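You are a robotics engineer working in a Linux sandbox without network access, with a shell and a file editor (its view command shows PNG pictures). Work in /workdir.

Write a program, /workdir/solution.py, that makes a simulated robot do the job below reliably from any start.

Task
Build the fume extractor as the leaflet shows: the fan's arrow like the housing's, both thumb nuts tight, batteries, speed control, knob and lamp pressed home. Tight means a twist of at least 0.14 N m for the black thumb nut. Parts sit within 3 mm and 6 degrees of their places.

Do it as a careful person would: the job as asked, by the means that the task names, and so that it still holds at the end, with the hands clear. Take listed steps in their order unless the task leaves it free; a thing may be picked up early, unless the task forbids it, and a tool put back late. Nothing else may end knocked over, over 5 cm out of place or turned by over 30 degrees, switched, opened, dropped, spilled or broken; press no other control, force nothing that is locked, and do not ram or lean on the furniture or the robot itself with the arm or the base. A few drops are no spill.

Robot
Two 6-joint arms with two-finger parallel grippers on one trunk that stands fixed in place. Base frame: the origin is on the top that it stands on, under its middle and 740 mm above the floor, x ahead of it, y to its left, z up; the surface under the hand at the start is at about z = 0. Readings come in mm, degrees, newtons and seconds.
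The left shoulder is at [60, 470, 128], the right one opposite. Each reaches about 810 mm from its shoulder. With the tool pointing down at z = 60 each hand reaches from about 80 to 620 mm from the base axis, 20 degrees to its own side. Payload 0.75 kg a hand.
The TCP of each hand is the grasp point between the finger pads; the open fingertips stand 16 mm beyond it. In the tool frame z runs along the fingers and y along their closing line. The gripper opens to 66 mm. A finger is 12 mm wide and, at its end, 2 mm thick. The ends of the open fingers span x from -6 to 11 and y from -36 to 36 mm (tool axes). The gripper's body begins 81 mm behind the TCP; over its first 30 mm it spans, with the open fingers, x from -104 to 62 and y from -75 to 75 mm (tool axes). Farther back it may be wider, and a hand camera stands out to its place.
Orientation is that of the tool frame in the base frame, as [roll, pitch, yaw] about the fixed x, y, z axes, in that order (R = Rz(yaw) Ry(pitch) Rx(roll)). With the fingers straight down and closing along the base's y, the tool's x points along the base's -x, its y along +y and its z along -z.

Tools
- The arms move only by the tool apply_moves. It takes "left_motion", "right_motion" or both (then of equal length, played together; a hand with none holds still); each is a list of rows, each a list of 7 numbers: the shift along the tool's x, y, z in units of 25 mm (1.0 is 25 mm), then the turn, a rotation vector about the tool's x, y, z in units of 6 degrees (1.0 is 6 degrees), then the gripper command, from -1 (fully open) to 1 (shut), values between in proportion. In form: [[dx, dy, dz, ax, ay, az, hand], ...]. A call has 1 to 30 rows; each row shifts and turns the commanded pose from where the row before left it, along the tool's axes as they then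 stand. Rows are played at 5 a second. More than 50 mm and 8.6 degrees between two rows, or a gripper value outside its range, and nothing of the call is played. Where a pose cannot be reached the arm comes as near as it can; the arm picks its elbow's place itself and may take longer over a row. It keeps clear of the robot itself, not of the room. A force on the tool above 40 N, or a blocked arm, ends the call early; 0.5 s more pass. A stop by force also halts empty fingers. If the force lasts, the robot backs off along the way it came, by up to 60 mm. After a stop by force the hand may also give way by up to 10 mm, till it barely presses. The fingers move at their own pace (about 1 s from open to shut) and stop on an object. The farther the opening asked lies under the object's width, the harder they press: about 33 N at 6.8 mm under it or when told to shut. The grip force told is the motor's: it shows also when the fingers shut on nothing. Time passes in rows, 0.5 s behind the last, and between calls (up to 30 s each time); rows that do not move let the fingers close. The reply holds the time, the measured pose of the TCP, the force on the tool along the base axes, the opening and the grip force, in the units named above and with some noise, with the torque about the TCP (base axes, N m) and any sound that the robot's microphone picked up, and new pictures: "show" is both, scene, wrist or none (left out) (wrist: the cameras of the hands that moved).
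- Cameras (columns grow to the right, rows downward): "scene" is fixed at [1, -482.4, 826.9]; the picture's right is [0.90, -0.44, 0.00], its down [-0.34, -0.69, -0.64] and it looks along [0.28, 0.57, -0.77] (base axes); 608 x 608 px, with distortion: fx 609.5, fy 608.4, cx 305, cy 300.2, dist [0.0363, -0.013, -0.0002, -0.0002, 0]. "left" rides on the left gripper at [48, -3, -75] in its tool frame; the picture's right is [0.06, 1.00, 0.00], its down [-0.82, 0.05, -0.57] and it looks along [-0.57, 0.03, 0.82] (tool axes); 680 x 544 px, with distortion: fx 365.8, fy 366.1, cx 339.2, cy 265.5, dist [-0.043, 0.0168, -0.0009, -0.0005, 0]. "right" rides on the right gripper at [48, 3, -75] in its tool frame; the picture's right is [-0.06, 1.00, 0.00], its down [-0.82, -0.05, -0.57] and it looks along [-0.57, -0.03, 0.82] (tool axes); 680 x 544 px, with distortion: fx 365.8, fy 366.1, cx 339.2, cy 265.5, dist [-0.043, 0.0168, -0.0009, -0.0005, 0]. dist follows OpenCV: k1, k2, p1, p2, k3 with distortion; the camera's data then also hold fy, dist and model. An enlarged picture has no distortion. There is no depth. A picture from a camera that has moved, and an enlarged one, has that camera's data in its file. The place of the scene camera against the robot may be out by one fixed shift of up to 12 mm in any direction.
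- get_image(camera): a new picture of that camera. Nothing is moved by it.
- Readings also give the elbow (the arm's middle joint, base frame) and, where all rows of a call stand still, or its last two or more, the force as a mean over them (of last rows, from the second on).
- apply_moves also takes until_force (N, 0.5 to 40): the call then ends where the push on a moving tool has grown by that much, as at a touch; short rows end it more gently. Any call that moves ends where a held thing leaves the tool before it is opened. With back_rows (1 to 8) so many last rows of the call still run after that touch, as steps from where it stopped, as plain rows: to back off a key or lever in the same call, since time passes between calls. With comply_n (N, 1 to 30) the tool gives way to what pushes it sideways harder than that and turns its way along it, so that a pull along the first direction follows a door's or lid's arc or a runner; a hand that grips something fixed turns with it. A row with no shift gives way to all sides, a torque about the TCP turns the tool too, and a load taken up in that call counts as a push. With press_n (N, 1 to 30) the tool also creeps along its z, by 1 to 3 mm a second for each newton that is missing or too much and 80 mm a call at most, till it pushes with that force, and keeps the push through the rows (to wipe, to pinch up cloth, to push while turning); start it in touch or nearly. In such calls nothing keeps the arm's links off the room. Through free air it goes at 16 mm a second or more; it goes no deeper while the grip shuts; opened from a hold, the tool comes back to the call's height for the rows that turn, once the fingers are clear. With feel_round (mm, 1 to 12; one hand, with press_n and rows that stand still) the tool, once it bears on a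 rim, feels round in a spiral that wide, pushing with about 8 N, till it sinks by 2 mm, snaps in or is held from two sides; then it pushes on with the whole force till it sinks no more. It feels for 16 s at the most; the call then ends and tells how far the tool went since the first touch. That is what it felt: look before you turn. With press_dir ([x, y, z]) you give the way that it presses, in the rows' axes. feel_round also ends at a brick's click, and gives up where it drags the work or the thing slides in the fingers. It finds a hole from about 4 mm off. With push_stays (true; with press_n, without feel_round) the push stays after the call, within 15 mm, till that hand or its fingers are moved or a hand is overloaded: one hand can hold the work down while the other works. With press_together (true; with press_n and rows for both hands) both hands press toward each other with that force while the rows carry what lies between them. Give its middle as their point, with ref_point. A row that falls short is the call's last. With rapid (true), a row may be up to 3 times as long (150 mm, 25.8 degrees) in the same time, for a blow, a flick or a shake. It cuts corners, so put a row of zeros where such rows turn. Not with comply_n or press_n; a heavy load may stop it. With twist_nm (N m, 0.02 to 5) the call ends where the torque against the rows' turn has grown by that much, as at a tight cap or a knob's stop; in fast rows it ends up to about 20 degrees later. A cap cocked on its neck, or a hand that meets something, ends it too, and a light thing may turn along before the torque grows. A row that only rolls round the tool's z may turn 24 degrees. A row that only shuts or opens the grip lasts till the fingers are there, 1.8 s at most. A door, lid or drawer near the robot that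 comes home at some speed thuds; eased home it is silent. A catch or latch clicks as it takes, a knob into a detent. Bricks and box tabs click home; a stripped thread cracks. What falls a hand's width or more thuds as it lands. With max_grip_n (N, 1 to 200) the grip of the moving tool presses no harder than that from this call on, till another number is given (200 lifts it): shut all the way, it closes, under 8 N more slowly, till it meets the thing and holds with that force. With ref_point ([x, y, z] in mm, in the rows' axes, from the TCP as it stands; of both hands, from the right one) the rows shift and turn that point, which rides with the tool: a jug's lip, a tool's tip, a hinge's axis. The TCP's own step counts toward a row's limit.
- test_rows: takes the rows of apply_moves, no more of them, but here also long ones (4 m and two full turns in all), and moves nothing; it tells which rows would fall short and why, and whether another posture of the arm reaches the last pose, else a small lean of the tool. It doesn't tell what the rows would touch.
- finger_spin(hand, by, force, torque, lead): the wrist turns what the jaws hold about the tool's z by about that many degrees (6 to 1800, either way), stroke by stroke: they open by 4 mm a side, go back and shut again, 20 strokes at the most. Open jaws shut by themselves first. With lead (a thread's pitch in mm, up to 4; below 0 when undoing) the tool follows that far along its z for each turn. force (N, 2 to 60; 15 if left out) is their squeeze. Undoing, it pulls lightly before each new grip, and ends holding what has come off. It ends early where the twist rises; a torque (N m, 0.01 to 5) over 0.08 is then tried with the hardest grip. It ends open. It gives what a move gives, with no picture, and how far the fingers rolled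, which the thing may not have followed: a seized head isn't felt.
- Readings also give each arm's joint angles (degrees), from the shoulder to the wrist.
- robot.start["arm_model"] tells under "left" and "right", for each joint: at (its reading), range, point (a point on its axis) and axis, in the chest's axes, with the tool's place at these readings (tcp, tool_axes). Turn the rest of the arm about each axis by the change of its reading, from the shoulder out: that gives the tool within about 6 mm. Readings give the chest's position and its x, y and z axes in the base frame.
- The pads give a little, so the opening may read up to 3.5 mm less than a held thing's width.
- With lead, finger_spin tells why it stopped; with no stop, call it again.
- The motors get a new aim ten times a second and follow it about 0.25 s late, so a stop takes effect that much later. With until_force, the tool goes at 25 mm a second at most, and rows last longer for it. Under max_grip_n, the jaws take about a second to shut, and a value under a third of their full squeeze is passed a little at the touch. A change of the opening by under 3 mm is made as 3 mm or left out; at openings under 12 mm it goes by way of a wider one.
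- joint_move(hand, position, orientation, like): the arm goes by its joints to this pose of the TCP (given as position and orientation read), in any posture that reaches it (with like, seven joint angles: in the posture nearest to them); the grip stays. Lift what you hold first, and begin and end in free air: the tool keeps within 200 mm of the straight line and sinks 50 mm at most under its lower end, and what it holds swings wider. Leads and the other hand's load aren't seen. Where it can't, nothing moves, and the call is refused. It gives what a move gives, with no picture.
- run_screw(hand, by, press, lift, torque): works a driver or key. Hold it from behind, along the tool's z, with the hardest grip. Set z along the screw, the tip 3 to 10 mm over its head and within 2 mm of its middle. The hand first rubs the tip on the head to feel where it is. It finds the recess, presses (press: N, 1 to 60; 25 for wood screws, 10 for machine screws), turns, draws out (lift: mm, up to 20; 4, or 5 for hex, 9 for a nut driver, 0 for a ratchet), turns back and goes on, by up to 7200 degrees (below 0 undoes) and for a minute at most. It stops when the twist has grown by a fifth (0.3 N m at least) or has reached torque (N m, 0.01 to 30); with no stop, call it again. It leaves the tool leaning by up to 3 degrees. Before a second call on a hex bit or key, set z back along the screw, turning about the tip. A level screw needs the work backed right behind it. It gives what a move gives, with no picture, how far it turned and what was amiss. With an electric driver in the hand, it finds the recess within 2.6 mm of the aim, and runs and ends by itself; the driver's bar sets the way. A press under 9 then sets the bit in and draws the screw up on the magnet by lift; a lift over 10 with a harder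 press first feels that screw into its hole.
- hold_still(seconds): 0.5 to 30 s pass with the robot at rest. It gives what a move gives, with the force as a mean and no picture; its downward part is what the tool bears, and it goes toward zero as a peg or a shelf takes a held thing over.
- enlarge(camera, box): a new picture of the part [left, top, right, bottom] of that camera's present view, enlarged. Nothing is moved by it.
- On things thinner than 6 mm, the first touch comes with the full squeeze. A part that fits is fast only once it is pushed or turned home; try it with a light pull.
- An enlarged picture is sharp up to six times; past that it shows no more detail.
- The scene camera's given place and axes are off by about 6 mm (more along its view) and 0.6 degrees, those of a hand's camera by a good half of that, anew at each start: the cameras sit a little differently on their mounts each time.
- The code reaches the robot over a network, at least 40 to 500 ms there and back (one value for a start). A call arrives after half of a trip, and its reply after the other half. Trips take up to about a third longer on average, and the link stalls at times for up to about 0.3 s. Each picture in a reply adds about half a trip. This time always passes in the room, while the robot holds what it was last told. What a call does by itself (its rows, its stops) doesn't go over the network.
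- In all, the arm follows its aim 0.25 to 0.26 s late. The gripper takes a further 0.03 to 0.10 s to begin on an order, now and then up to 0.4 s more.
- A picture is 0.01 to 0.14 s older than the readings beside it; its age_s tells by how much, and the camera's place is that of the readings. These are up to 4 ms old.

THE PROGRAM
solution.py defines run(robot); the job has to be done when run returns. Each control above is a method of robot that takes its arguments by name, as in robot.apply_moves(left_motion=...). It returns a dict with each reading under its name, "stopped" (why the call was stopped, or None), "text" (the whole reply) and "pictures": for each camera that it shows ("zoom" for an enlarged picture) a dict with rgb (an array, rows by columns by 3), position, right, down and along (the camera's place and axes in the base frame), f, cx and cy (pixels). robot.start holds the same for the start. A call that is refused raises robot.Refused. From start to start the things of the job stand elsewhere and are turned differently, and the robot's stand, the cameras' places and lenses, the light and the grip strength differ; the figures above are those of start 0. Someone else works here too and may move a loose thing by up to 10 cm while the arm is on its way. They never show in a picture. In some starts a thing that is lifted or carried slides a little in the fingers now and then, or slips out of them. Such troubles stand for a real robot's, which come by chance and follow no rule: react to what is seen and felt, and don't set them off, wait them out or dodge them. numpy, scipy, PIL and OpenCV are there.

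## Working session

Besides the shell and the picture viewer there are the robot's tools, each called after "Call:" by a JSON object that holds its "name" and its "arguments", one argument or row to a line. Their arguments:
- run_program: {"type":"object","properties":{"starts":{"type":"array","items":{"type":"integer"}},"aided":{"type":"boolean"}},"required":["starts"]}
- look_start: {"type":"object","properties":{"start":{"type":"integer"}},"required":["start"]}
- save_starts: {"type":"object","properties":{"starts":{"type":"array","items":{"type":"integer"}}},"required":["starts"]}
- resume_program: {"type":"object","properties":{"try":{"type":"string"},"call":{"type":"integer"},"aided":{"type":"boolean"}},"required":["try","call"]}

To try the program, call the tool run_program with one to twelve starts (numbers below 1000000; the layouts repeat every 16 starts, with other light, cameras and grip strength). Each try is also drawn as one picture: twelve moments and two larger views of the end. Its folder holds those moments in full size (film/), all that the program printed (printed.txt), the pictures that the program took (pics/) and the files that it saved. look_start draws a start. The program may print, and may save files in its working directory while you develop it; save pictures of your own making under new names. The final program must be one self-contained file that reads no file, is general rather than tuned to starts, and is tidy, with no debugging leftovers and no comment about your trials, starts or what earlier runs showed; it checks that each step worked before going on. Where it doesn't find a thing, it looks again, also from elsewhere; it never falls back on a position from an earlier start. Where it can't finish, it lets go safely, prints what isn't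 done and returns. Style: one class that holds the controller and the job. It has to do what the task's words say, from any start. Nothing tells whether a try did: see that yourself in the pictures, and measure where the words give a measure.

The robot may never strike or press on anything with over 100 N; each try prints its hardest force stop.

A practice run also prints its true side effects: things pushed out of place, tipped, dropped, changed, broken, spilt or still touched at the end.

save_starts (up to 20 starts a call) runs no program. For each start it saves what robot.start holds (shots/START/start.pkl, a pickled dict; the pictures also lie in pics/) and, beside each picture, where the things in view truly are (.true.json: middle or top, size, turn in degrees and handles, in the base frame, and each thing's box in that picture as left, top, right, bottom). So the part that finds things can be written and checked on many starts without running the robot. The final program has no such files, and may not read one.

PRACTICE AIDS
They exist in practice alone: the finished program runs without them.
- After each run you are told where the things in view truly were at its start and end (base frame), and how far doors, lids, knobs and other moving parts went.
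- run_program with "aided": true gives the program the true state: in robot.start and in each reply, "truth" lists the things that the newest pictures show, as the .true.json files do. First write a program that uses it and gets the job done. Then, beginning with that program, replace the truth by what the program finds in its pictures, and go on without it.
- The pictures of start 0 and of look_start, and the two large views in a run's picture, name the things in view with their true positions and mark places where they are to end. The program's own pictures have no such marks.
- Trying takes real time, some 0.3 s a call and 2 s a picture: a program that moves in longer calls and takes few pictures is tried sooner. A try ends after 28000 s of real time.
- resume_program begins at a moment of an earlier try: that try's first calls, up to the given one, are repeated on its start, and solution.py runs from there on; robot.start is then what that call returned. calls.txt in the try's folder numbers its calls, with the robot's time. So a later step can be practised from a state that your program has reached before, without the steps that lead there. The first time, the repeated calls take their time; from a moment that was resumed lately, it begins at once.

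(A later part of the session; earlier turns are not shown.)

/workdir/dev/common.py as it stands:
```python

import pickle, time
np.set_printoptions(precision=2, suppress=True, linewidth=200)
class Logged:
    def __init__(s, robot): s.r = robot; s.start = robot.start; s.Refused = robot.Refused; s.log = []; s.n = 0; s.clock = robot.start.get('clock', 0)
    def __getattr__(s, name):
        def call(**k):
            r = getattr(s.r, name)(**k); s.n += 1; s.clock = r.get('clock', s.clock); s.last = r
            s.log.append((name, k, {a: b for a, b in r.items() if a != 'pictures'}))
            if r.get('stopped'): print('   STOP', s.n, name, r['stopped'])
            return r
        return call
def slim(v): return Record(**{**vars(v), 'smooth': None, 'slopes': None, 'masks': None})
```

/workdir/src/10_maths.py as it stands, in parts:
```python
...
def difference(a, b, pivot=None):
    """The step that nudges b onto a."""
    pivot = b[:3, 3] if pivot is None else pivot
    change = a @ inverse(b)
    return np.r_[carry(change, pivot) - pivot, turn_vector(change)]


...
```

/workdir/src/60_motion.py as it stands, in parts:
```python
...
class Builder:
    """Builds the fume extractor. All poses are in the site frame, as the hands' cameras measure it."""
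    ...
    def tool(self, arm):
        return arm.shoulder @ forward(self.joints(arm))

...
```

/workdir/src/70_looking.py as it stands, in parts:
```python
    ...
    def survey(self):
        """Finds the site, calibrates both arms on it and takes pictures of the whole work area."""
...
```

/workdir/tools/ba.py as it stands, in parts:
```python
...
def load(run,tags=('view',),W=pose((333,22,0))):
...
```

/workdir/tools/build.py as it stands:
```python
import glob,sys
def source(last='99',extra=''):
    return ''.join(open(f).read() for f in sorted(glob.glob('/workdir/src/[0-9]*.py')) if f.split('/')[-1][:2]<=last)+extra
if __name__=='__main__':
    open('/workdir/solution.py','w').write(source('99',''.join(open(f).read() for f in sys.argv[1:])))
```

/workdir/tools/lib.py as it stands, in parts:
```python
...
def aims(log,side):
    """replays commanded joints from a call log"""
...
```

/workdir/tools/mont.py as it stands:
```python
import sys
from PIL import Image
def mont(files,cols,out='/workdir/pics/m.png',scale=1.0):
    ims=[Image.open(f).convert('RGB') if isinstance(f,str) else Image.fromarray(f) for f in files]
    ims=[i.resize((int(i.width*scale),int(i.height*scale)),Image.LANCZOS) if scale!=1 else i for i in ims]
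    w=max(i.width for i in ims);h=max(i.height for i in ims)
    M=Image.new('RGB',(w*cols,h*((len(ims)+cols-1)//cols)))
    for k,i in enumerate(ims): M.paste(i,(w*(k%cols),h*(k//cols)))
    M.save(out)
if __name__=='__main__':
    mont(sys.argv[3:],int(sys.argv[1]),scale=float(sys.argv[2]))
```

View /workdir/pics/m.png

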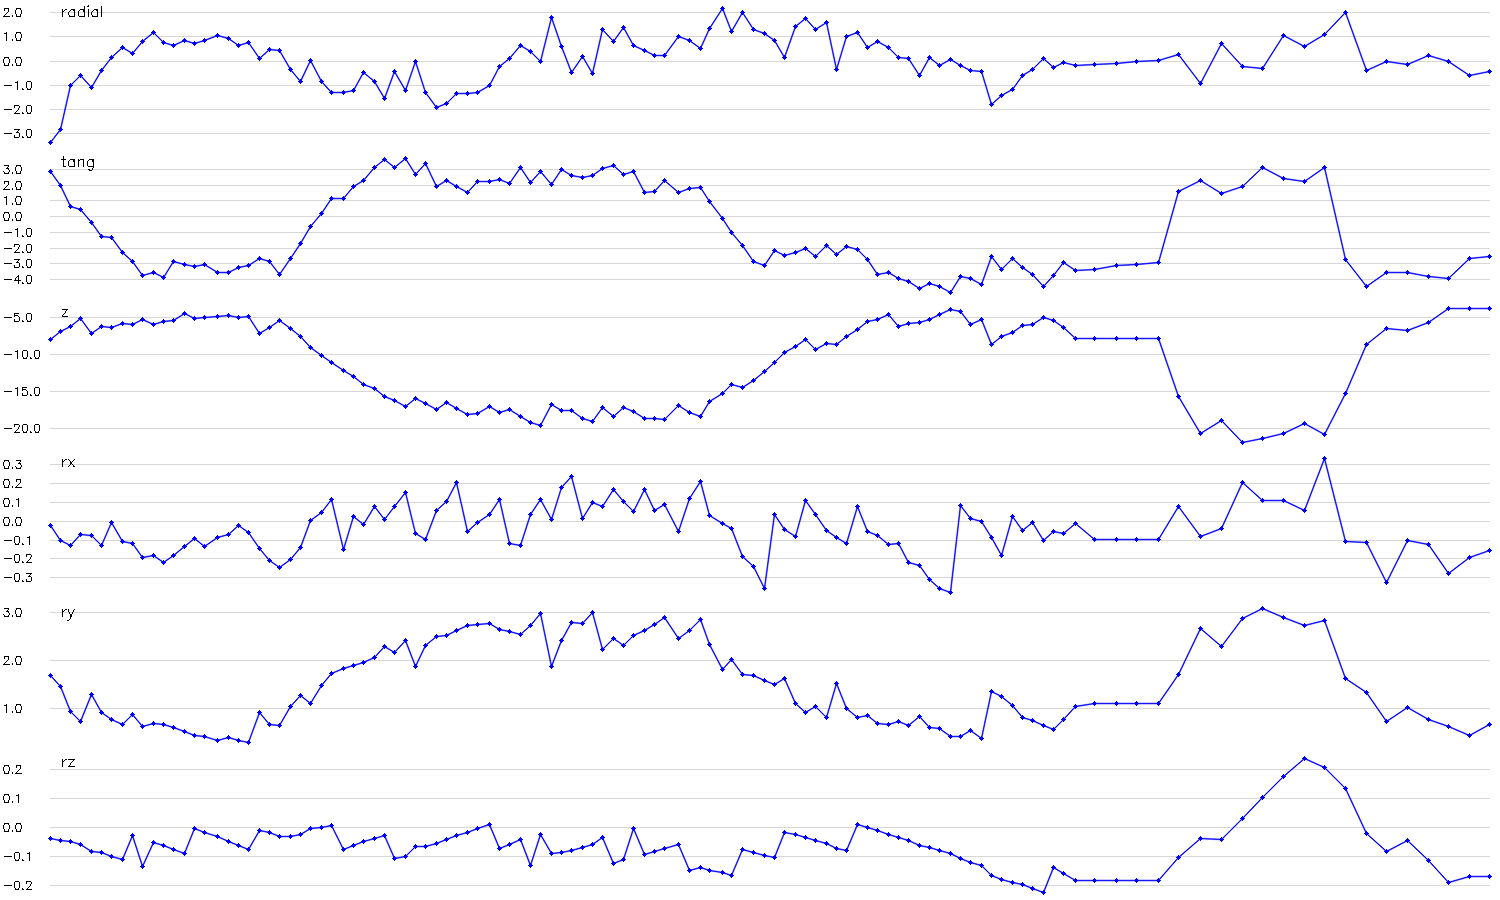

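```bash
cd /workdir; cat > dev/survey.py <<'E'
def run(robot):
    robot = Logged(robot); t = time.time()
    b = Builder(robot); out = open('looks.txt', 'w')
    look = b.look
    def look2(arm):
        before = b.tool(arm); v = look(arm)
        print(robot.n, round(robot.clock), arm.side, 'score', round(v.score, 2), 'pred err', difference(v.tool, before), file=out, flush=True)
        return v
    b.look = look2
    try: b.survey()
    finally:
        pickle.dump(([slim(v) for v in b.views], b.arms, robot.log), open('survey.pkl', 'wb'))
        print('real', round(time.time() - t), 'views', len(b.views), 'worst score', round(min(v.score for v in b.views), 2))
E
python3 tools/build.py dev/common.py dev/survey.py
```

```text
(no output)
```

Call:
{"name": "run_program", "arguments": {
  "starts": [1,2,4,5,6,8,9,10,11,12,14,15]
}}

```text
start 1: the program crashed; ended at 59 s after 23 calls; force stops 0; side effects: none; picture: runs/011_start1/film.png
truly, at the start (base frame, mm): intake grille middle [278.0, 377.0, 59.0], turned -90.0 degrees; fleece filter middle [278.0, 332.0, 59.0], turned -90.0 degrees; pleated filter middle [278.0, 284.0, 59.0], turned -90.0 degrees; carbon filter middle [278.0, 232.0, 59.0], turned -90.0 degrees; extractor fan middle [153.0, 283.0, 40.0], turned -124.0 degrees; intake grille middle [393.0, 377.0, 59.0], turned -90.0 degrees; extractor lid middle [403.0, 257.0, 30.0], turned -90.0 degrees; black thumb nut middle [410.0, -237.0, 14.0], turned 123.0 degrees; slide-in battery middle [476.0, -58.0, 20.0], turned 153.0 degrees; black thumb nut middle [270.0, -142.0, 14.0], turned -26.0 degrees; slide-in battery middle [218.0, -302.0, 18.0], turned 95.0 degrees; speed control middle [207.0, -215.0, 21.0], turned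 -76.0 degrees; speed knob middle [415.0, -79.0, 16.0], turned -25.0 degrees; pilot lamp middle [402.0, -295.0, 16.0], turned -173.0 degrees; extractor housing middle [306.0, 22.0, 67.0], turned -90.0 degrees; extractor work board middle [338.0, 32.0, 13.0], turned -90.0 degrees
truly, at the end (base frame, mm): intake grille middle [278.0, 377.0, 59.0], turned -90.0 degrees; fleece filter middle [278.0, 332.0, 59.0], turned -90.0 degrees; pleated filter middle [278.0, 284.0, 59.0], turned -90.0 degrees; carbon filter middle [278.0, 232.0, 59.0], turned -90.0 degrees; extractor fan middle [153.0, 283.0, 40.0], turned -124.0 degrees; intake grille middle [393.0, 377.0, 59.0], turned -90.0 degrees; extractor lid middle [403.0, 257.0, 30.0], turned -90.0 degrees; black thumb nut middle [410.0, -237.0, 14.0], turned 123.0 degrees; slide-in battery middle [476.0, -58.0, 20.0], turned 153.0 degrees; black thumb nut middle [270.0, -142.0, 14.0], turned -26.0 degrees; slide-in battery middle [218.0, -302.0, 18.0], turned 95.0 degrees; speed control middle [207.0, -215.0, 21.0], turned -76.0 degrees; pilot lamp middle [402.0, -295.0, 16.0], turned -173.0 degrees; blue work t-shirt middle [351.0, -477.0, 44.0], its own corners (two of the hem, then the upper outer ends) [[343.0, -383.0, 3.0], [370.0, -488.0, 2.0], [222.0, -396.0, 12.0], [410.0, -408.0, 1.0]], the middle of its top edge [319.0, -587.0, 5.0], 12% lying open; extractor housing middle [306.0, 22.0, 67.0], turned -90.0 degrees; extractor work board middle [338.0, 32.0, 13.0], turned -90.0 degrees
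   STOP 23 apply_moves stopped in row 14 (right hand): the arm was blocked (upper arm on something outside); the commanded pose is now the measured one
real 79 views 3 worst score 0.52
Traceback (most recent call last):
  File "solution.py", line 1321, in run
    try: b.survey()
         ~~~~~~~~^^
  File "solution.py", line 1294, in survey
    self.views += self.scan(arm, places, need, 7)
                  ~~~~~~~~~^^^^^^^^^^^^^^^^^^^^^^
  File "solution.py", line 1268, in scan
    self.travel(self.use(arm), options[(gains / (6 + self.effort(arm, options))).argmax()])
    ~~~~~~~~~~~^^^^^^^^^^^^^^^^^^^^^^^^^^^^^^^^^^^^^^^^^^^^^^^^^^^^^^^^^^^^^^^^^^^^^^^^^^^^
  File "solution.py", line 1177, in travel
    raise Trouble("the arm was stopped on its way")
<run_path>.Trouble: the arm was stopped on its way

start 2: the program ran to its end; ended at 83 s after 37 calls; force stops 0; side effects: none; picture: runs/011_start2/film.png
truly, at the start (base frame, mm): intake grille middle [278.0, 377.0, 59.0], turned -90.0 degrees; fleece filter middle [278.0, 332.0, 59.0], turned -90.0 degrees; pleated filter middle [278.0, 284.0, 59.0], turned -90.0 degrees; carbon filter middle [278.0, 232.0, 59.0], turned -90.0 degrees; extractor fan middle [165.0, 135.0, 40.0], turned 156.0 degrees; intake grille middle [393.0, 377.0, 59.0], turned -90.0 degrees; extractor lid middle [403.0, 257.0, 30.0], turned -90.0 degrees; black thumb nut middle [421.0, -295.0, 14.0], turned -18.0 degrees; slide-in battery middle [439.0, 62.0, 18.0], turned 129.0 degrees; black thumb nut middle [269.0, -186.0, 14.0], turned -105.0 degrees; slide-in battery middle [367.0, -247.0, 18.0], turned -154.0 degrees; speed control middle [431.0, -231.0, 21.0], turned -88.0 degrees; speed knob middle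 [490.0, -116.0, 10.0], turned 99.0 degrees; pilot lamp middle [208.0, -118.0, 16.0], turned -163.0 degrees; extractor housing middle [306.0, 22.0, 67.0], turned -90.0 degrees; extractor work board middle [338.0, 32.0, 13.0], turned -90.0 degrees
truly, at the end (base frame, mm): intake grille middle [278.0, 377.0, 59.0], turned -90.0 degrees; fleece filter middle [278.0, 332.0, 59.0], turned -90.0 degrees; pleated filter middle [278.0, 284.0, 59.0], turned -90.0 degrees; carbon filter middle [278.0, 232.0, 59.0], turned -90.0 degrees; extractor fan middle [165.0, 135.0, 40.0], turned 156.0 degrees; intake grille middle [393.0, 377.0, 59.0], turned -90.0 degrees; extractor lid middle [403.0, 257.0, 30.0], turned -90.0 degrees; black thumb nut middle [421.0, -295.0, 14.0], turned -18.0 degrees; slide-in battery middle [439.0, 62.0, 18.0], turned 129.0 degrees; black thumb nut middle [269.0, -186.0, 14.0], turned -105.0 degrees; slide-in battery middle [367.0, -247.0, 18.0], turned -154.0 degrees; speed control middle [431.0, -231.0, 21.0], turned -88.0 degrees; speed knob middle [490.0, -116.0, 10.0], turned 99.0 degrees; pilot lamp middle [208.0, -118.0, 16.0], turned -163.0 degrees; blue work t-shirt middle [351.0, -477.0, 44.0], its own corners (two of the hem, then the upper outer ends) [[343.0, -383.0, 3.0], [370.0, -488.0, 2.0], [222.0, -396.0, 12.0], [410.0, -408.0, 1.0]], the middle of its top edge [319.0, -587.0, 5.0], 12% lying open; extractor housing middle [306.0, 22.0, 67.0], turned -90.0 degrees
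real 112 views 16 worst score 0.58

start 4: the program ran to its end; ended at 93 s after 39 calls; force stops 0; side effects: none; picture: runs/011_start4/film.png
truly, at the start (base frame, mm): intake grille middle [278.0, 377.0, 59.0], turned -90.0 degrees; fleece filter middle [278.0, 332.0, 59.0], turned -90.0 degrees; pleated filter middle [278.0, 284.0, 59.0], turned -90.0 degrees; carbon filter middle [278.0, 232.0, 59.0], turned -90.0 degrees; extractor fan middle [125.0, 178.0, 13.0], turned -5.0 degrees; intake grille middle [393.0, 377.0, 59.0], turned -90.0 degrees; extractor lid middle [403.0, 257.0, 30.0], turned -90.0 degrees; black thumb nut middle [209.0, -157.0, 14.0], turned 21.0 degrees; slide-in battery middle [451.0, 87.0, 18.0], turned 5.0 degrees; black thumb nut middle [378.0, -305.0, 14.0], turned 83.0 degrees; slide-in battery middle [157.0, -113.0, 10.0], turned 93.0 degrees; speed control middle [129.0, -42.0, 13.0], turned 102.0 degrees; speed knob middle [452.0, -33.0, 16.0], turned 31.0 degrees; pilot lamp middle [320.0, -337.0, 16.0], turned 30.0 degrees; extractor housing middle [306.0, 22.0, 67.0], turned -90.0 degrees; extractor work board middle [338.0, 32.0, 13.0], turned -90.0 degrees
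truly, at the end (base frame, mm): intake grille middle [278.0, 377.0, 59.0], turned -90.0 degrees; fleece filter middle [278.0, 332.0, 59.0], turned -90.0 degrees; pleated filter middle [278.0, 284.0, 59.0], turned -90.0 degrees; carbon filter middle [278.0, 232.0, 59.0], turned -90.0 degrees; extractor fan middle [125.0, 178.0, 13.0], turned -5.0 degrees; intake grille middle [393.0, 377.0, 59.0], turned -90.0 degrees; extractor lid middle [403.0, 257.0, 30.0], turned -90.0 degrees; black thumb nut middle [209.0, -157.0, 14.0], turned 21.0 degrees; slide-in battery middle [451.0, 87.0, 18.0], turned 5.0 degrees; black thumb nut middle [378.0, -305.0, 14.0], turned 83.0 degrees; slide-in battery middle [157.0, -113.0, 10.0], turned 93.0 degrees; speed control middle [129.0, -42.0, 13.0], turned 102.0 degrees; speed knob middle [452.0, -33.0, 16.0], turned 31.0 degrees; pilot lamp middle [320.0, -337.0, 16.0], turned 30.0 degrees; blue work t-shirt middle [351.0, -477.0, 44.0], its own corners (two of the hem, then the upper outer ends) [[343.0, -383.0, 3.0], [370.0, -488.0, 2.0], [222.0, -396.0, 12.0], [410.0, -408.0, 1.0]], the middle of its top edge [319.0, -587.0, 5.0], 12% lying open; extractor housing middle [306.0, 22.0, 67.0], turned -90.0 degrees
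real 121 views 17 worst score 0.32

start 5: the program ran to its end; ended at 99 s after 37 calls; force stops 0; side effects: none; picture: runs/011_start5/film.png
truly, at the start (base frame, mm): intake grille middle [278.0, 377.0, 59.0], turned -90.0 degrees; fleece filter middle [278.0, 332.0, 59.0], turned -90.0 degrees; pleated filter middle [278.0, 284.0, 59.0], turned -90.0 degrees; carbon filter middle [278.0, 232.0, 59.0], turned -90.0 degrees; extractor fan middle [153.0, 159.0, 40.0], turned 134.0 degrees; intake grille middle [393.0, 377.0, 59.0], turned -90.0 degrees; extractor lid middle [403.0, 257.0, 30.0], turned -90.0 degrees; black thumb nut middle [203.0, -262.0, 14.0], turned 129.0 degrees; slide-in battery middle [425.0, -45.0, 18.0], turned -118.0 degrees; black thumb nut middle [280.0, -112.0, 14.0], turned 32.0 degrees; slide-in battery middle [189.0, -196.0, 17.0], turned -180.0 degrees; speed control middle [281.0, -316.0, 21.0], turned 43.0 degrees; speed knob middle [411.0, 88.0, 16.0], turned 29.0 degrees; pilot lamp middle [199.0, -122.0, 16.0], turned -147.0 degrees; blue work t-shirt middle [351.0, -477.0, 44.0], its own corners (two of the hem, then the upper outer ends) [[342.0, -383.0, 3.0], [370.0, -488.0, 2.0], [221.0, -396.0, 12.0], [410.0, -408.0, 1.0]], the middle of its top edge [318.0, -587.0, 5.0], 12% lying open; extractor housing middle [306.0, 22.0, 67.0], turned -90.0 degrees
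truly, at the end (base frame, mm): intake grille middle [278.0, 377.0, 59.0], turned -90.0 degrees; fleece filter middle [278.0, 332.0, 59.0], turned -90.0 degrees; pleated filter middle [278.0, 284.0, 59.0], turned -90.0 degrees; carbon filter middle [278.0, 232.0, 59.0], turned -90.0 degrees; extractor fan middle [153.0, 159.0, 40.0], turned 134.0 degrees; intake grille middle [393.0, 377.0, 59.0], turned -90.0 degrees; extractor lid middle [403.0, 257.0, 30.0], turned -90.0 degrees; black thumb nut middle [203.0, -262.0, 14.0], turned 129.0 degrees; slide-in battery middle [425.0, -45.0, 18.0], turned -118.0 degrees; black thumb nut middle [280.0, -112.0, 14.0], turned 32.0 degrees; slide-in battery middle [189.0, -196.0, 17.0], turned -180.0 degrees; speed control middle [281.0, -316.0, 21.0], turned 43.0 degrees; speed knob middle [411.0, 88.0, 16.0], turned 29.0 degrees; pilot lamp middle [199.0, -122.0, 16.0], turned -147.0 degrees; blue work t-shirt middle [351.0, -477.0, 44.0], its own corners (two of the hem, then the upper outer ends) [[342.0, -383.0, 3.0], [370.0, -488.0, 2.0], [221.0, -396.0, 12.0], [410.0, -408.0, 1.0]], the middle of its top edge [318.0, -587.0, 5.0], 12% lying open; extractor housing middle [306.0, 22.0, 67.0], turned -90.0 degrees
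real 128 views 16 worst score 0.65

start 6: the program ran to its end; ended at 90 s after 38 calls; force stops 0; side effects: none; picture: runs/011_start6/film.png
truly, at the start (base frame, mm): intake grille middle [278.0, 377.0, 59.0], turned -90.0 degrees; fleece filter middle [278.0, 332.0, 59.0], turned -90.0 degrees; pleated filter middle [278.0, 284.0, 59.0], turned -90.0 degrees; carbon filter middle [278.0, 232.0, 59.0], turned -90.0 degrees; extractor fan middle [169.0, 198.0, 40.0], turned 2.0 degrees; intake grille middle [393.0, 377.0, 59.0], turned -90.0 degrees; extractor lid middle [403.0, 257.0, 30.0], turned -90.0 degrees; black thumb nut middle [292.0, -188.0, 14.0], turned 115.0 degrees; slide-in battery middle [428.0, 121.0, 18.0], turned -12.0 degrees; black thumb nut middle [362.0, -282.0, 14.0], turned 46.0 degrees; slide-in battery middle [145.0, -76.0, 10.0], turned -100.0 degrees; speed control middle [180.0, -222.0, 17.0], turned -44.0 degrees; speed knob middle [460.0, -174.0, 16.0], turned -98.0 degrees; pilot lamp middle [155.0, -136.0, 8.0], turned 150.0 degrees; extractor housing middle [306.0, 22.0, 67.0], turned -90.0 degrees; extractor work board middle [338.0, 32.0, 13.0], turned -90.0 degrees
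truly, at the end (base frame, mm): intake grille middle [278.0, 377.0, 59.0], turned -90.0 degrees; fleece filter middle [278.0, 332.0, 59.0], turned -90.0 degrees; pleated filter middle [278.0, 284.0, 59.0], turned -90.0 degrees; carbon filter middle [278.0, 232.0, 59.0], turned -90.0 degrees; extractor fan middle [169.0, 198.0, 40.0], turned 2.0 degrees; intake grille middle [393.0, 377.0, 59.0], turned -90.0 degrees; extractor lid middle [403.0, 257.0, 30.0], turned -90.0 degrees; black thumb nut middle [292.0, -188.0, 14.0], turned 115.0 degrees; slide-in battery middle [428.0, 121.0, 18.0], turned -12.0 degrees; black thumb nut middle [362.0, -282.0, 14.0], turned 46.0 degrees; slide-in battery middle [145.0, -76.0, 10.0], turned -100.0 degrees; speed control middle [180.0, -222.0, 17.0], turned -44.0 degrees; speed knob middle [460.0, -174.0, 16.0], turned -98.0 degrees; pilot lamp middle [155.0, -136.0, 8.0], turned 150.0 degrees; blue work t-shirt middle [351.0, -477.0, 44.0], its own corners (two of the hem, then the upper outer ends) [[342.0, -383.0, 3.0], [370.0, -488.0, 2.0], [221.0, -396.0, 12.0], [410.0, -408.0, 1.0]], the middle of its top edge [318.0, -587.0, 5.0], 12% lying open; extractor housing middle [306.0, 22.0, 67.0], turned -90.0 degrees
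real 120 views 17 worst score 0.66

start 8: the program ran to its end; ended at 91 s after 38 calls; force stops 0; side effects: none; picture: runs/011_start8/film.png
truly, at the start (base frame, mm): intake grille middle [278.0, 377.0, 59.0], turned -90.0 degrees; fleece filter middle [278.0, 332.0, 59.0], turned -90.0 degrees; pleated filter middle [278.0, 284.0, 59.0], turned -90.0 degrees; carbon filter middle [278.0, 232.0, 59.0], turned -90.0 degrees; extractor fan middle [184.0, 125.0, 40.0], turned 1.0 degrees; intake grille middle [393.0, 377.0, 59.0], turned -90.0 degrees; extractor lid middle [403.0, 257.0, 30.0], turned -90.0 degrees; black thumb nut middle [308.0, -212.0, 14.0], turned 79.0 degrees; slide-in battery middle [295.0, -123.0, 18.0], turned -158.0 degrees; black thumb nut middle [425.0, -237.0, 14.0], turned 20.0 degrees; slide-in battery middle [285.0, -319.0, 18.0], turned 2.0 degrees; speed control middle [382.0, -262.0, 21.0], turned 144.0 degrees; speed knob middle [500.0, -180.0, 10.0], turned 87.0 degrees; pilot lamp middle [200.0, -20.0, 16.0], turned 160.0 degrees; extractor housing middle [306.0, 22.0, 67.0], turned -90.0 degrees; extractor work board middle [338.0, 32.0, 13.0], turned -90.0 degrees
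truly, at the end (base frame, mm): intake grille middle [278.0, 377.0, 59.0], turned -90.0 degrees; fleece filter middle [278.0, 332.0, 59.0], turned -90.0 degrees; pleated filter middle [278.0, 284.0, 59.0], turned -90.0 degrees; carbon filter middle [278.0, 232.0, 59.0], turned -90.0 degrees; extractor fan middle [184.0, 125.0, 40.0], turned 1.0 degrees; intake grille middle [393.0, 377.0, 59.0], turned -90.0 degrees; extractor lid middle [403.0, 257.0, 30.0], turned -90.0 degrees; black thumb nut middle [308.0, -212.0, 14.0], turned 79.0 degrees; slide-in battery middle [295.0, -123.0, 18.0], turned -158.0 degrees; black thumb nut middle [425.0, -237.0, 14.0], turned 20.0 degrees; slide-in battery middle [285.0, -319.0, 18.0], turned 2.0 degrees; speed control middle [382.0, -262.0, 21.0], turned 144.0 degrees; speed knob middle [500.0, -180.0, 10.0], turned 87.0 degrees; pilot lamp middle [200.0, -20.0, 16.0], turned 160.0 degrees; blue work t-shirt middle [351.0, -477.0, 44.0], its own corners (two of the hem, then the upper outer ends) [[343.0, -383.0, 3.0], [370.0, -488.0, 2.0], [222.0, -396.0, 12.0], [410.0, -408.0, 1.0]], the middle of its top edge [319.0, -587.0, 5.0], 12% lying open; extractor housing middle [306.0, 22.0, 67.0], turned -90.0 degrees
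real 127 views 16 worst score 0.42

start 9: the program ran to its end; ended at 82 s after 38 calls; force stops 0; side effects: none; picture: runs/011_start9/film.png
truly, at the start (base frame, mm): intake grille middle [278.0, 377.0, 59.0], turned -90.0 degrees; fleece filter middle [278.0, 332.0, 59.0], turned -90.0 degrees; pleated filter middle [278.0, 284.0, 59.0], turned -90.0 degrees; carbon filter middle [278.0, 232.0, 59.0], turned -90.0 degrees; extractor fan middle [149.0, 282.0, 40.0], turned 89.0 degrees; intake grille middle [393.0, 377.0, 59.0], turned -90.0 degrees; extractor lid middle [442.0, 259.0, 30.0], turned 84.0 degrees; black thumb nut middle [311.0, -233.0, 14.0], turned -114.0 degrees; slide-in battery middle [417.0, 76.0, 18.0], turned 97.0 degrees; black thumb nut middle [275.0, -299.0, 14.0], turned -61.0 degrees; slide-in battery middle [237.0, -98.0, 18.0], turned 179.0 degrees; speed control middle [349.0, -338.0, 21.0], turned 116.0 degrees; speed knob middle [459.0, -65.0, 16.0], turned 166.0 degrees; pilot lamp middle [410.0, -290.0, 16.0], turned -85.0 degrees; extractor housing middle [306.0, 22.0, 67.0], turned -90.0 degrees; extractor work board middle [338.0, 32.0, 13.0], turned -90.0 degrees
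truly, at the end (base frame, mm): intake grille middle [278.0, 377.0, 59.0], turned -90.0 degrees; fleece filter middle [278.0, 332.0, 59.0], turned -90.0 degrees; pleated filter middle [278.0, 284.0, 59.0], turned -90.0 degrees; carbon filter middle [278.0, 232.0, 59.0], turned -90.0 degrees; extractor fan middle [149.0, 282.0, 40.0], turned 89.0 degrees; intake grille middle [393.0, 377.0, 59.0], turned -90.0 degrees; extractor lid middle [442.0, 259.0, 30.0], turned 84.0 degrees; black thumb nut middle [311.0, -233.0, 14.0], turned -114.0 degrees; slide-in battery middle [417.0, 76.0, 18.0], turned 97.0 degrees; black thumb nut middle [275.0, -299.0, 14.0], turned -61.0 degrees; slide-in battery middle [237.0, -98.0, 18.0], turned 179.0 degrees; speed control middle [349.0, -338.0, 21.0], turned 116.0 degrees; speed knob middle [459.0, -65.0, 16.0], turned 166.0 degrees; pilot lamp middle [410.0, -290.0, 16.0], turned -85.0 degrees; blue work t-shirt middle [351.0, -477.0, 44.0], its own corners (two of the hem, then the upper outer ends) [[342.0, -383.0, 3.0], [370.0, -488.0, 2.0], [221.0, -396.0, 12.0], [410.0, -408.0, 1.0]], the middle of its top edge [318.0, -587.0, 5.0], 12% lying open; extractor housing middle [306.0, 22.0, 67.0], turned -90.0 degrees
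real 110 views 17 worst score 0.5

start 10: the program ran to its end; ended at 80 s after 36 calls; force stops 0; side effects: none; picture: runs/011_start10/film.png
truly, at the start (base frame, mm): intake grille middle [278.0, 377.0, 59.0], turned -90.0 degrees; fleece filter middle [278.0, 332.0, 59.0], turned -90.0 degrees; pleated filter middle [278.0, 284.0, 59.0], turned -90.0 degrees; carbon filter middle [278.0, 232.0, 59.0], turned -90.0 degrees; extractor fan middle [205.0, 338.0, 48.0], turned 173.0 degrees; intake grille middle [393.0, 377.0, 59.0], turned -90.0 degrees; extractor lid middle [416.0, 294.0, 30.0], turned -177.0 degrees; black thumb nut middle [205.0, -142.0, 14.0], turned 25.0 degrees; slide-in battery middle [484.0, -84.0, 17.0], turned 0.0 degrees; black thumb nut middle [323.0, -350.0, 14.0], turned 6.0 degrees; slide-in battery middle [159.0, -161.0, 10.0], turned 6.0 degrees; speed control middle [66.0, -194.0, 13.0], turned 27.0 degrees; speed knob middle [410.0, 138.0, 16.0], turned 130.0 degrees; pilot lamp middle [206.0, -288.0, 16.0], turned -80.0 degrees; blue work t-shirt middle [351.0, -477.0, 44.0], its own corners (two of the hem, then the upper outer ends) [[342.0, -383.0, 3.0], [370.0, -488.0, 2.0], [221.0, -396.0, 12.0], [410.0, -408.0, 1.0]], the middle of its top edge [318.0, -587.0, 5.0], 12% lying open; extractor housing middle [306.0, 22.0, 67.0], turned -90.0 degrees
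truly, at the end (base frame, mm): intake grille middle [278.0, 377.0, 59.0], turned -90.0 degrees; fleece filter middle [278.0, 332.0, 59.0], turned -90.0 degrees; pleated filter middle [278.0, 284.0, 59.0], turned -90.0 degrees; carbon filter middle [278.0, 232.0, 59.0], turned -90.0 degrees; extractor fan middle [205.0, 338.0, 48.0], turned 173.0 degrees; intake grille middle [393.0, 377.0, 59.0], turned -90.0 degrees; extractor lid middle [416.0, 294.0, 30.0], turned -177.0 degrees; black thumb nut middle [205.0, -142.0, 14.0], turned 25.0 degrees; slide-in battery middle [484.0, -84.0, 17.0], turned 0.0 degrees; black thumb nut middle [323.0, -350.0, 14.0], turned 6.0 degrees; slide-in battery middle [159.0, -161.0, 10.0], turned 6.0 degrees; speed control middle [66.0, -194.0, 13.0], turned 27.0 degrees; speed knob middle [410.0, 138.0, 16.0], turned 130.0 degrees; pilot lamp middle [206.0, -288.0, 16.0], turned -80.0 degrees; blue work t-shirt middle [351.0, -477.0, 44.0], its own corners (two of the hem, then the upper outer ends) [[342.0, -383.0, 3.0], [370.0, -488.0, 2.0], [221.0, -396.0, 12.0], [410.0, -408.0, 1.0]], the middle of its top edge [318.0, -587.0, 5.0], 12% lying open; extractor housing middle [306.0, 22.0, 67.0], turned -90.0 degrees
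real 110 views 16 worst score 0.52

start 11: the program ran to its end; ended at 78 s after 37 calls; force stops 0; side effects: none; picture: runs/011_start11/film.png
truly, at the start (base frame, mm): intake grille middle [278.0, 377.0, 59.0], turned -90.0 degrees; fleece filter middle [278.0, 332.0, 59.0], turned -90.0 degrees; pleated filter middle [278.0, 284.0, 59.0], turned -90.0 degrees; carbon filter middle [278.0, 232.0, 59.0], turned -90.0 degrees; extractor fan middle [200.0, 155.0, 48.0], turned 179.0 degrees; intake grille middle [393.0, 377.0, 59.0], turned -90.0 degrees; extractor lid middle [422.0, 274.0, 30.0], turned -91.0 degrees; black thumb nut middle [444.0, -242.0, 14.0], turned -104.0 degrees; slide-in battery middle [417.0, 100.0, 18.0], turned 42.0 degrees; black thumb nut middle [191.0, -186.0, 10.0], turned -125.0 degrees; slide-in battery middle [373.0, -238.0, 18.0], turned 169.0 degrees; speed control middle [311.0, -289.0, 21.0], turned -58.0 degrees; speed knob middle [429.0, -129.0, 16.0], turned -36.0 degrees; pilot lamp middle [139.0, -266.0, 8.0], turned -10.0 degrees; blue work t-shirt middle [351.0, -477.0, 44.0], its own corners (two of the hem, then the upper outer ends) [[342.0, -383.0, 3.0], [370.0, -488.0, 2.0], [221.0, -396.0, 12.0], [410.0, -408.0, 1.0]], the middle of its top edge [318.0, -587.0, 5.0], 12% lying open; extractor housing middle [306.0, 22.0, 67.0], turned -90.0 degrees
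truly, at the end (base frame, mm): intake grille middle [278.0, 377.0, 59.0], turned -90.0 degrees; fleece filter middle [278.0, 332.0, 59.0], turned -90.0 degrees; pleated filter middle [278.0, 284.0, 59.0], turned -90.0 degrees; carbon filter middle [278.0, 232.0, 59.0], turned -90.0 degrees; extractor fan middle [200.0, 155.0, 48.0], turned 179.0 degrees; intake grille middle [393.0, 377.0, 59.0], turned -90.0 degrees; extractor lid middle [422.0, 274.0, 30.0], turned -91.0 degrees; black thumb nut middle [444.0, -242.0, 14.0], turned -104.0 degrees; slide-in battery middle [417.0, 100.0, 18.0], turned 42.0 degrees; black thumb nut middle [191.0, -186.0, 10.0], turned -125.0 degrees; slide-in battery middle [373.0, -238.0, 18.0], turned 169.0 degrees; speed control middle [311.0, -289.0, 21.0], turned -58.0 degrees; speed knob middle [429.0, -129.0, 16.0], turned -36.0 degrees; pilot lamp middle [139.0, -266.0, 8.0], turned -10.0 degrees; blue work t-shirt middle [351.0, -477.0, 44.0], its own corners (two of the hem, then the upper outer ends) [[342.0, -383.0, 3.0], [370.0, -488.0, 2.0], [221.0, -396.0, 12.0], [410.0, -408.0, 1.0]], the middle of its top edge [318.0, -587.0, 5.0], 12% lying open; extractor housing middle [306.0, 22.0, 67.0], turned -90.0 degrees
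real 105 views 16 worst score 0.6

start 12: the program ran to its end; ended at 76 s after 37 calls; force stops 0; side effects: none; picture: runs/011_start12/film.png
truly, at the start (base frame, mm): intake grille middle [278.0, 377.0, 59.0], turned -90.0 degrees; fleece filter middle [278.0, 332.0, 59.0], turned -90.0 degrees; pleated filter middle [278.0, 284.0, 59.0], turned -90.0 degrees; carbon filter middle [278.0, 232.0, 59.0], turned -90.0 degrees; extractor fan middle [135.0, 7.0, 13.0], turned -122.0 degrees; intake grille middle [393.0, 377.0, 59.0], turned -90.0 degrees; extractor lid middle [403.0, 257.0, 30.0], turned -90.0 degrees; black thumb nut middle [205.0, -150.0, 14.0], turned 148.0 degrees; slide-in battery middle [439.0, 125.0, 18.0], turned 175.0 degrees; black thumb nut middle [253.0, -251.0, 14.0], turned -132.0 degrees; slide-in battery middle [402.0, -264.0, 18.0], turned 67.0 degrees; speed control middle [63.0, -136.0, 13.0], turned 56.0 degrees; speed knob middle [444.0, -186.0, 16.0], turned 102.0 degrees; pilot lamp middle [247.0, -137.0, 16.0], turned -115.0 degrees; extractor housing middle [306.0, 22.0, 67.0], turned -90.0 degrees; extractor work board middle [338.0, 32.0, 13.0], turned -90.0 degrees
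truly, at the end (base frame, mm): intake grille middle [278.0, 377.0, 59.0], turned -90.0 degrees; fleece filter middle [278.0, 332.0, 59.0], turned -90.0 degrees; pleated filter middle [278.0, 284.0, 59.0], turned -90.0 degrees; carbon filter middle [278.0, 232.0, 59.0], turned -90.0 degrees; extractor fan middle [135.0, 7.0, 13.0], turned -122.0 degrees; intake grille middle [393.0, 377.0, 59.0], turned -90.0 degrees; extractor lid middle [403.0, 257.0, 30.0], turned -90.0 degrees; black thumb nut middle [205.0, -150.0, 14.0], turned 148.0 degrees; slide-in battery middle [439.0, 125.0, 18.0], turned 175.0 degrees; black thumb nut middle [253.0, -251.0, 14.0], turned -132.0 degrees; slide-in battery middle [402.0, -264.0, 18.0], turned 67.0 degrees; speed control middle [63.0, -136.0, 13.0], turned 56.0 degrees; speed knob middle [444.0, -186.0, 16.0], turned 102.0 degrees; pilot lamp middle [247.0, -137.0, 16.0], turned -115.0 degrees; blue work t-shirt middle [351.0, -477.0, 44.0], its own corners (two of the hem, then the upper outer ends) [[343.0, -383.0, 3.0], [370.0, -488.0, 2.0], [222.0, -396.0, 12.0], [410.0, -408.0, 1.0]], the middle of its top edge [319.0, -587.0, 5.0], 12% lying open; extractor housing middle [306.0, 22.0, 67.0], turned -90.0 degrees
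real 113 views 16 worst score 0.65

start 14: the program ran to its end; ended at 87 s after 37 calls; force stops 0; side effects: none; picture: runs/011_start14/film.png
truly, at the start (base frame, mm): intake grille middle [278.0, 377.0, 59.0], turned -90.0 degrees; fleece filter middle [278.0, 332.0, 59.0], turned -90.0 degrees; pleated filter middle [278.0, 284.0, 59.0], turned -90.0 degrees; carbon filter middle [278.0, 232.0, 59.0], turned -90.0 degrees; extractor fan middle [178.0, 326.0, 40.0], turned 1.0 degrees; intake grille middle [393.0, 377.0, 59.0], turned -90.0 degrees; extractor lid middle [403.0, 257.0, 30.0], turned -90.0 degrees; black thumb nut middle [96.0, -9.0, 6.0], turned -46.0 degrees; slide-in battery middle [451.0, -60.0, 18.0], turned 7.0 degrees; black thumb nut middle [372.0, -268.0, 14.0], turned 111.0 degrees; slide-in battery middle [339.0, -338.0, 18.0], turned -118.0 degrees; speed knob middle [436.0, -156.0, 16.0], turned 72.0 degrees; pilot lamp middle [237.0, -223.0, 16.0], turned 152.0 degrees; extractor housing middle [306.0, 22.0, 67.0], turned -90.0 degrees; extractor work board middle [338.0, 32.0, 13.0], turned -90.0 degrees; leaflet middle [608.0, 32.0, 133.0], turned -90.0 degrees
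truly, at the end (base frame, mm): intake grille middle [278.0, 377.0, 59.0], turned -90.0 degrees; fleece filter middle [278.0, 332.0, 59.0], turned -90.0 degrees; pleated filter middle [278.0, 284.0, 59.0], turned -90.0 degrees; carbon filter middle [278.0, 232.0, 59.0], turned -90.0 degrees; extractor fan middle [178.0, 326.0, 40.0], turned 1.0 degrees; intake grille middle [393.0, 377.0, 59.0], turned -90.0 degrees; extractor lid middle [403.0, 257.0, 30.0], turned -90.0 degrees; black thumb nut middle [96.0, -9.0, 6.0], turned -46.0 degrees; slide-in battery middle [451.0, -60.0, 18.0], turned 7.0 degrees; black thumb nut middle [372.0, -268.0, 14.0], turned 111.0 degrees; slide-in battery middle [339.0, -338.0, 18.0], turned -118.0 degrees; speed control middle [229.0, -309.0, 21.0], turned 52.0 degrees; speed knob middle [436.0, -156.0, 16.0], turned 72.0 degrees; pilot lamp middle [237.0, -223.0, 16.0], turned 152.0 degrees; blue work t-shirt middle [351.0, -477.0, 44.0], its own corners (two of the hem, then the upper outer ends) [[343.0, -383.0, 3.0], [370.0, -488.0, 2.0], [222.0, -396.0, 12.0], [410.0, -408.0, 1.0]], the middle of its top edge [319.0, -587.0, 5.0], 12% lying open; extractor housing middle [306.0, 22.0, 67.0], turned -90.0 degrees
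real 115 views 16 worst score 0.43

start 15: the program ran to its end; ended at 83 s after 34 calls; force stops 0; side effects: none; picture: runs/011_start15/film.png
truly, at the start (base frame, mm): intake grille middle [278.0, 327.0, 59.0], turned -90.0 degrees; fleece filter middle [278.0, 282.0, 59.0], turned -90.0 degrees; pleated filter middle [278.0, 234.0, 59.0], turned -90.0 degrees; carbon filter middle [278.0, 182.0, 59.0], turned -90.0 degrees; extractor fan middle [169.0, 135.0, 40.0], turned 159.0 degrees; intake grille middle [393.0, 327.0, 59.0], turned -90.0 degrees; extractor lid middle [403.0, 239.0, 30.0], turned 15.0 degrees; black thumb nut middle [306.0, -282.0, 14.0], turned -4.0 degrees; slide-in battery middle [465.0, -54.0, 18.0], turned -57.0 degrees; black thumb nut middle [374.0, -348.0, 14.0], turned -114.0 degrees; slide-in battery middle [428.0, -262.0, 18.0], turned -92.0 degrees; speed control middle [293.0, -378.0, 21.0], turned 126.0 degrees; speed knob middle [336.0, -214.0, 16.0], turned -65.0 degrees; pilot lamp middle [265.0, -279.0, 16.0], turned 165.0 degrees; extractor housing middle [306.0, -28.0, 67.0], turned -90.0 degrees; extractor work board middle [338.0, -18.0, 13.0], turned -90.0 degrees
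truly, at the end (base frame, mm): intake grille middle [278.0, 327.0, 59.0], turned -90.0 degrees; fleece filter middle [278.0, 282.0, 59.0], turned -90.0 degrees; pleated filter middle [278.0, 234.0, 59.0], turned -90.0 degrees; carbon filter middle [278.0, 182.0, 59.0], turned -90.0 degrees; extractor fan middle [169.0, 135.0, 40.0], turned 159.0 degrees; intake grille middle [393.0, 327.0, 59.0], turned -90.0 degrees; extractor lid middle [403.0, 239.0, 30.0], turned 15.0 degrees; black thumb nut middle [306.0, -282.0, 14.0], turned -4.0 degrees; slide-in battery middle [465.0, -54.0, 18.0], turned -57.0 degrees; black thumb nut middle [374.0, -348.0, 14.0], turned -114.0 degrees; slide-in battery middle [428.0, -262.0, 18.0], turned -92.0 degrees; speed knob middle [336.0, -214.0, 16.0], turned -65.0 degrees; pilot lamp middle [265.0, -279.0, 16.0], turned 165.0 degrees; blue work t-shirt middle [351.0, -527.0, 44.0], its own corners (two of the hem, then the upper outer ends) [[342.0, -433.0, 3.0], [370.0, -538.0, 2.0], [221.0, -446.0, 12.0], [410.0, -458.0, 1.0]], the middle of its top edge [318.0, -637.0, 5.0], 12% lying open; extractor housing middle [306.0, -28.0, 67.0], turned -90.0 degrees; extractor work board middle [338.0, -18.0, 13.0], turned -90.0 degrees
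real 110 views 15 worst score 0.68
```

```bash
cd /workdir; ls runs/011_start1; cat runs/011_start15/looks.txt
```

```text
calls.txt
film
film.png
looks.txt
pics
printed.txt
solution.py
survey.pkl
5 8 right score 0.77 pred err [-9.08 -5.7   1.03 -1.2  -0.06  0.33]
7 13 right score 0.73 pred err [-0.5   1.94 -0.72 -0.42  0.73  0.35]
9 17 right score 0.75 pred err [0.72 0.25 1.77 0.02 0.24 0.29]
11 22 right score 0.68 pred err [-0.27  0.03  0.95 -0.    0.04  0.01]
13 27 right score 0.82 pred err [ 0.42  0.1  -0.52 -0.14 -0.16  0.07]
15 31 right score 0.79 pred err [ 0.4  -0.26  1.14 -0.07  0.09 -0.05]
17 37 right score 0.77 pred err [ 0.41  0.42 -0.69 -0.02  0.09  0.02]
19 44 right score 0.82 pred err [ 0.28 -0.49  0.16 -0.05 -0.14  0.07]
21 49 right score 0.8 pred err [-0.13 -0.06  0.3   0.    0.01  0.04]
23 54 right score 0.82 pred err [ 0.28 -0.54  0.65  0.07  0.12 -0.04]
26 62 left score 0.73 pred err [-17.74  -1.25  10.71  -0.98   0.56   4.63]
28 67 left score 0.8 pred err [-7.65 -4.29 -7.27  0.6   0.09 -0.92]
30 74 left score 0.72 pred err [ 4.32 -0.75 -1.61  0.43 -0.14  0.12]
32 79 left score 0.69 pred err [-0.48 -0.39  0.72 -0.08  0.19  0.07]
34 83 left score 0.75 pred err [-0.61 -0.67  0.73 -0.03  0.04 -0.02]
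```

```bash
cd /workdir
cat > /tmp/t.py <<'E'
exec(open('/workdir/tools/lib.py').read())
V,A,log=pickle.load(open('/workdir/runs/011_start1/survey.pkl','rb'))
for s in aims(log,'right')[-5:]: print(s.t,s.aim,s.read,s.r['right_elbow'],s.r['left_elbow'])
E
python3 /tmp/t.py; ls runs/011_start1/film
```

```text
49.6 [  69.92   33.98   51.97   -7.96   65.81 -107.53] [  69.55   35.94   52.61   -7.93   65.84 -108.06] [137.9, -259.9, 335.8] [-78.9, 468.9, 400.0]
50.7 [  69.92   33.98   51.97   -7.96   65.81 -107.53] [  69.57   35.92   52.62   -7.94   65.85 -108.04] [137.9, -259.9, 335.8] [-78.9, 468.9, 400.0]
53.4 [  71.21   39.88   31.6    12.64   82.86 -133.97] [  70.92   40.06   33.39   12.41   82.51 -133.71] [138.2, -245.0, 320.1] [-78.9, 468.9, 400.0]
54.5 [  71.21   39.88   31.6    12.64   82.86 -133.97] [  70.93   40.09   33.34   12.4    82.53 -133.69] [138.2, -245.0, 320.1] [-78.9, 468.9, 400.0]
58.4 [  56.58  -37.09  125.28  -12.02   74.7  -123.73] [  57.78  -30.88  119.58  -10.17   75.3  -124.37] [5.1, -557.1, 415.9] [-78.9, 468.9, 400.0]
00_0s.png
01_7s.png
02_12s.png
03_12s.png
04_19s.png
05_25s.png
06_30s.png
07_42s.png
08_50s.png
09_50s.png
10_58s.png
11_59s.png
```

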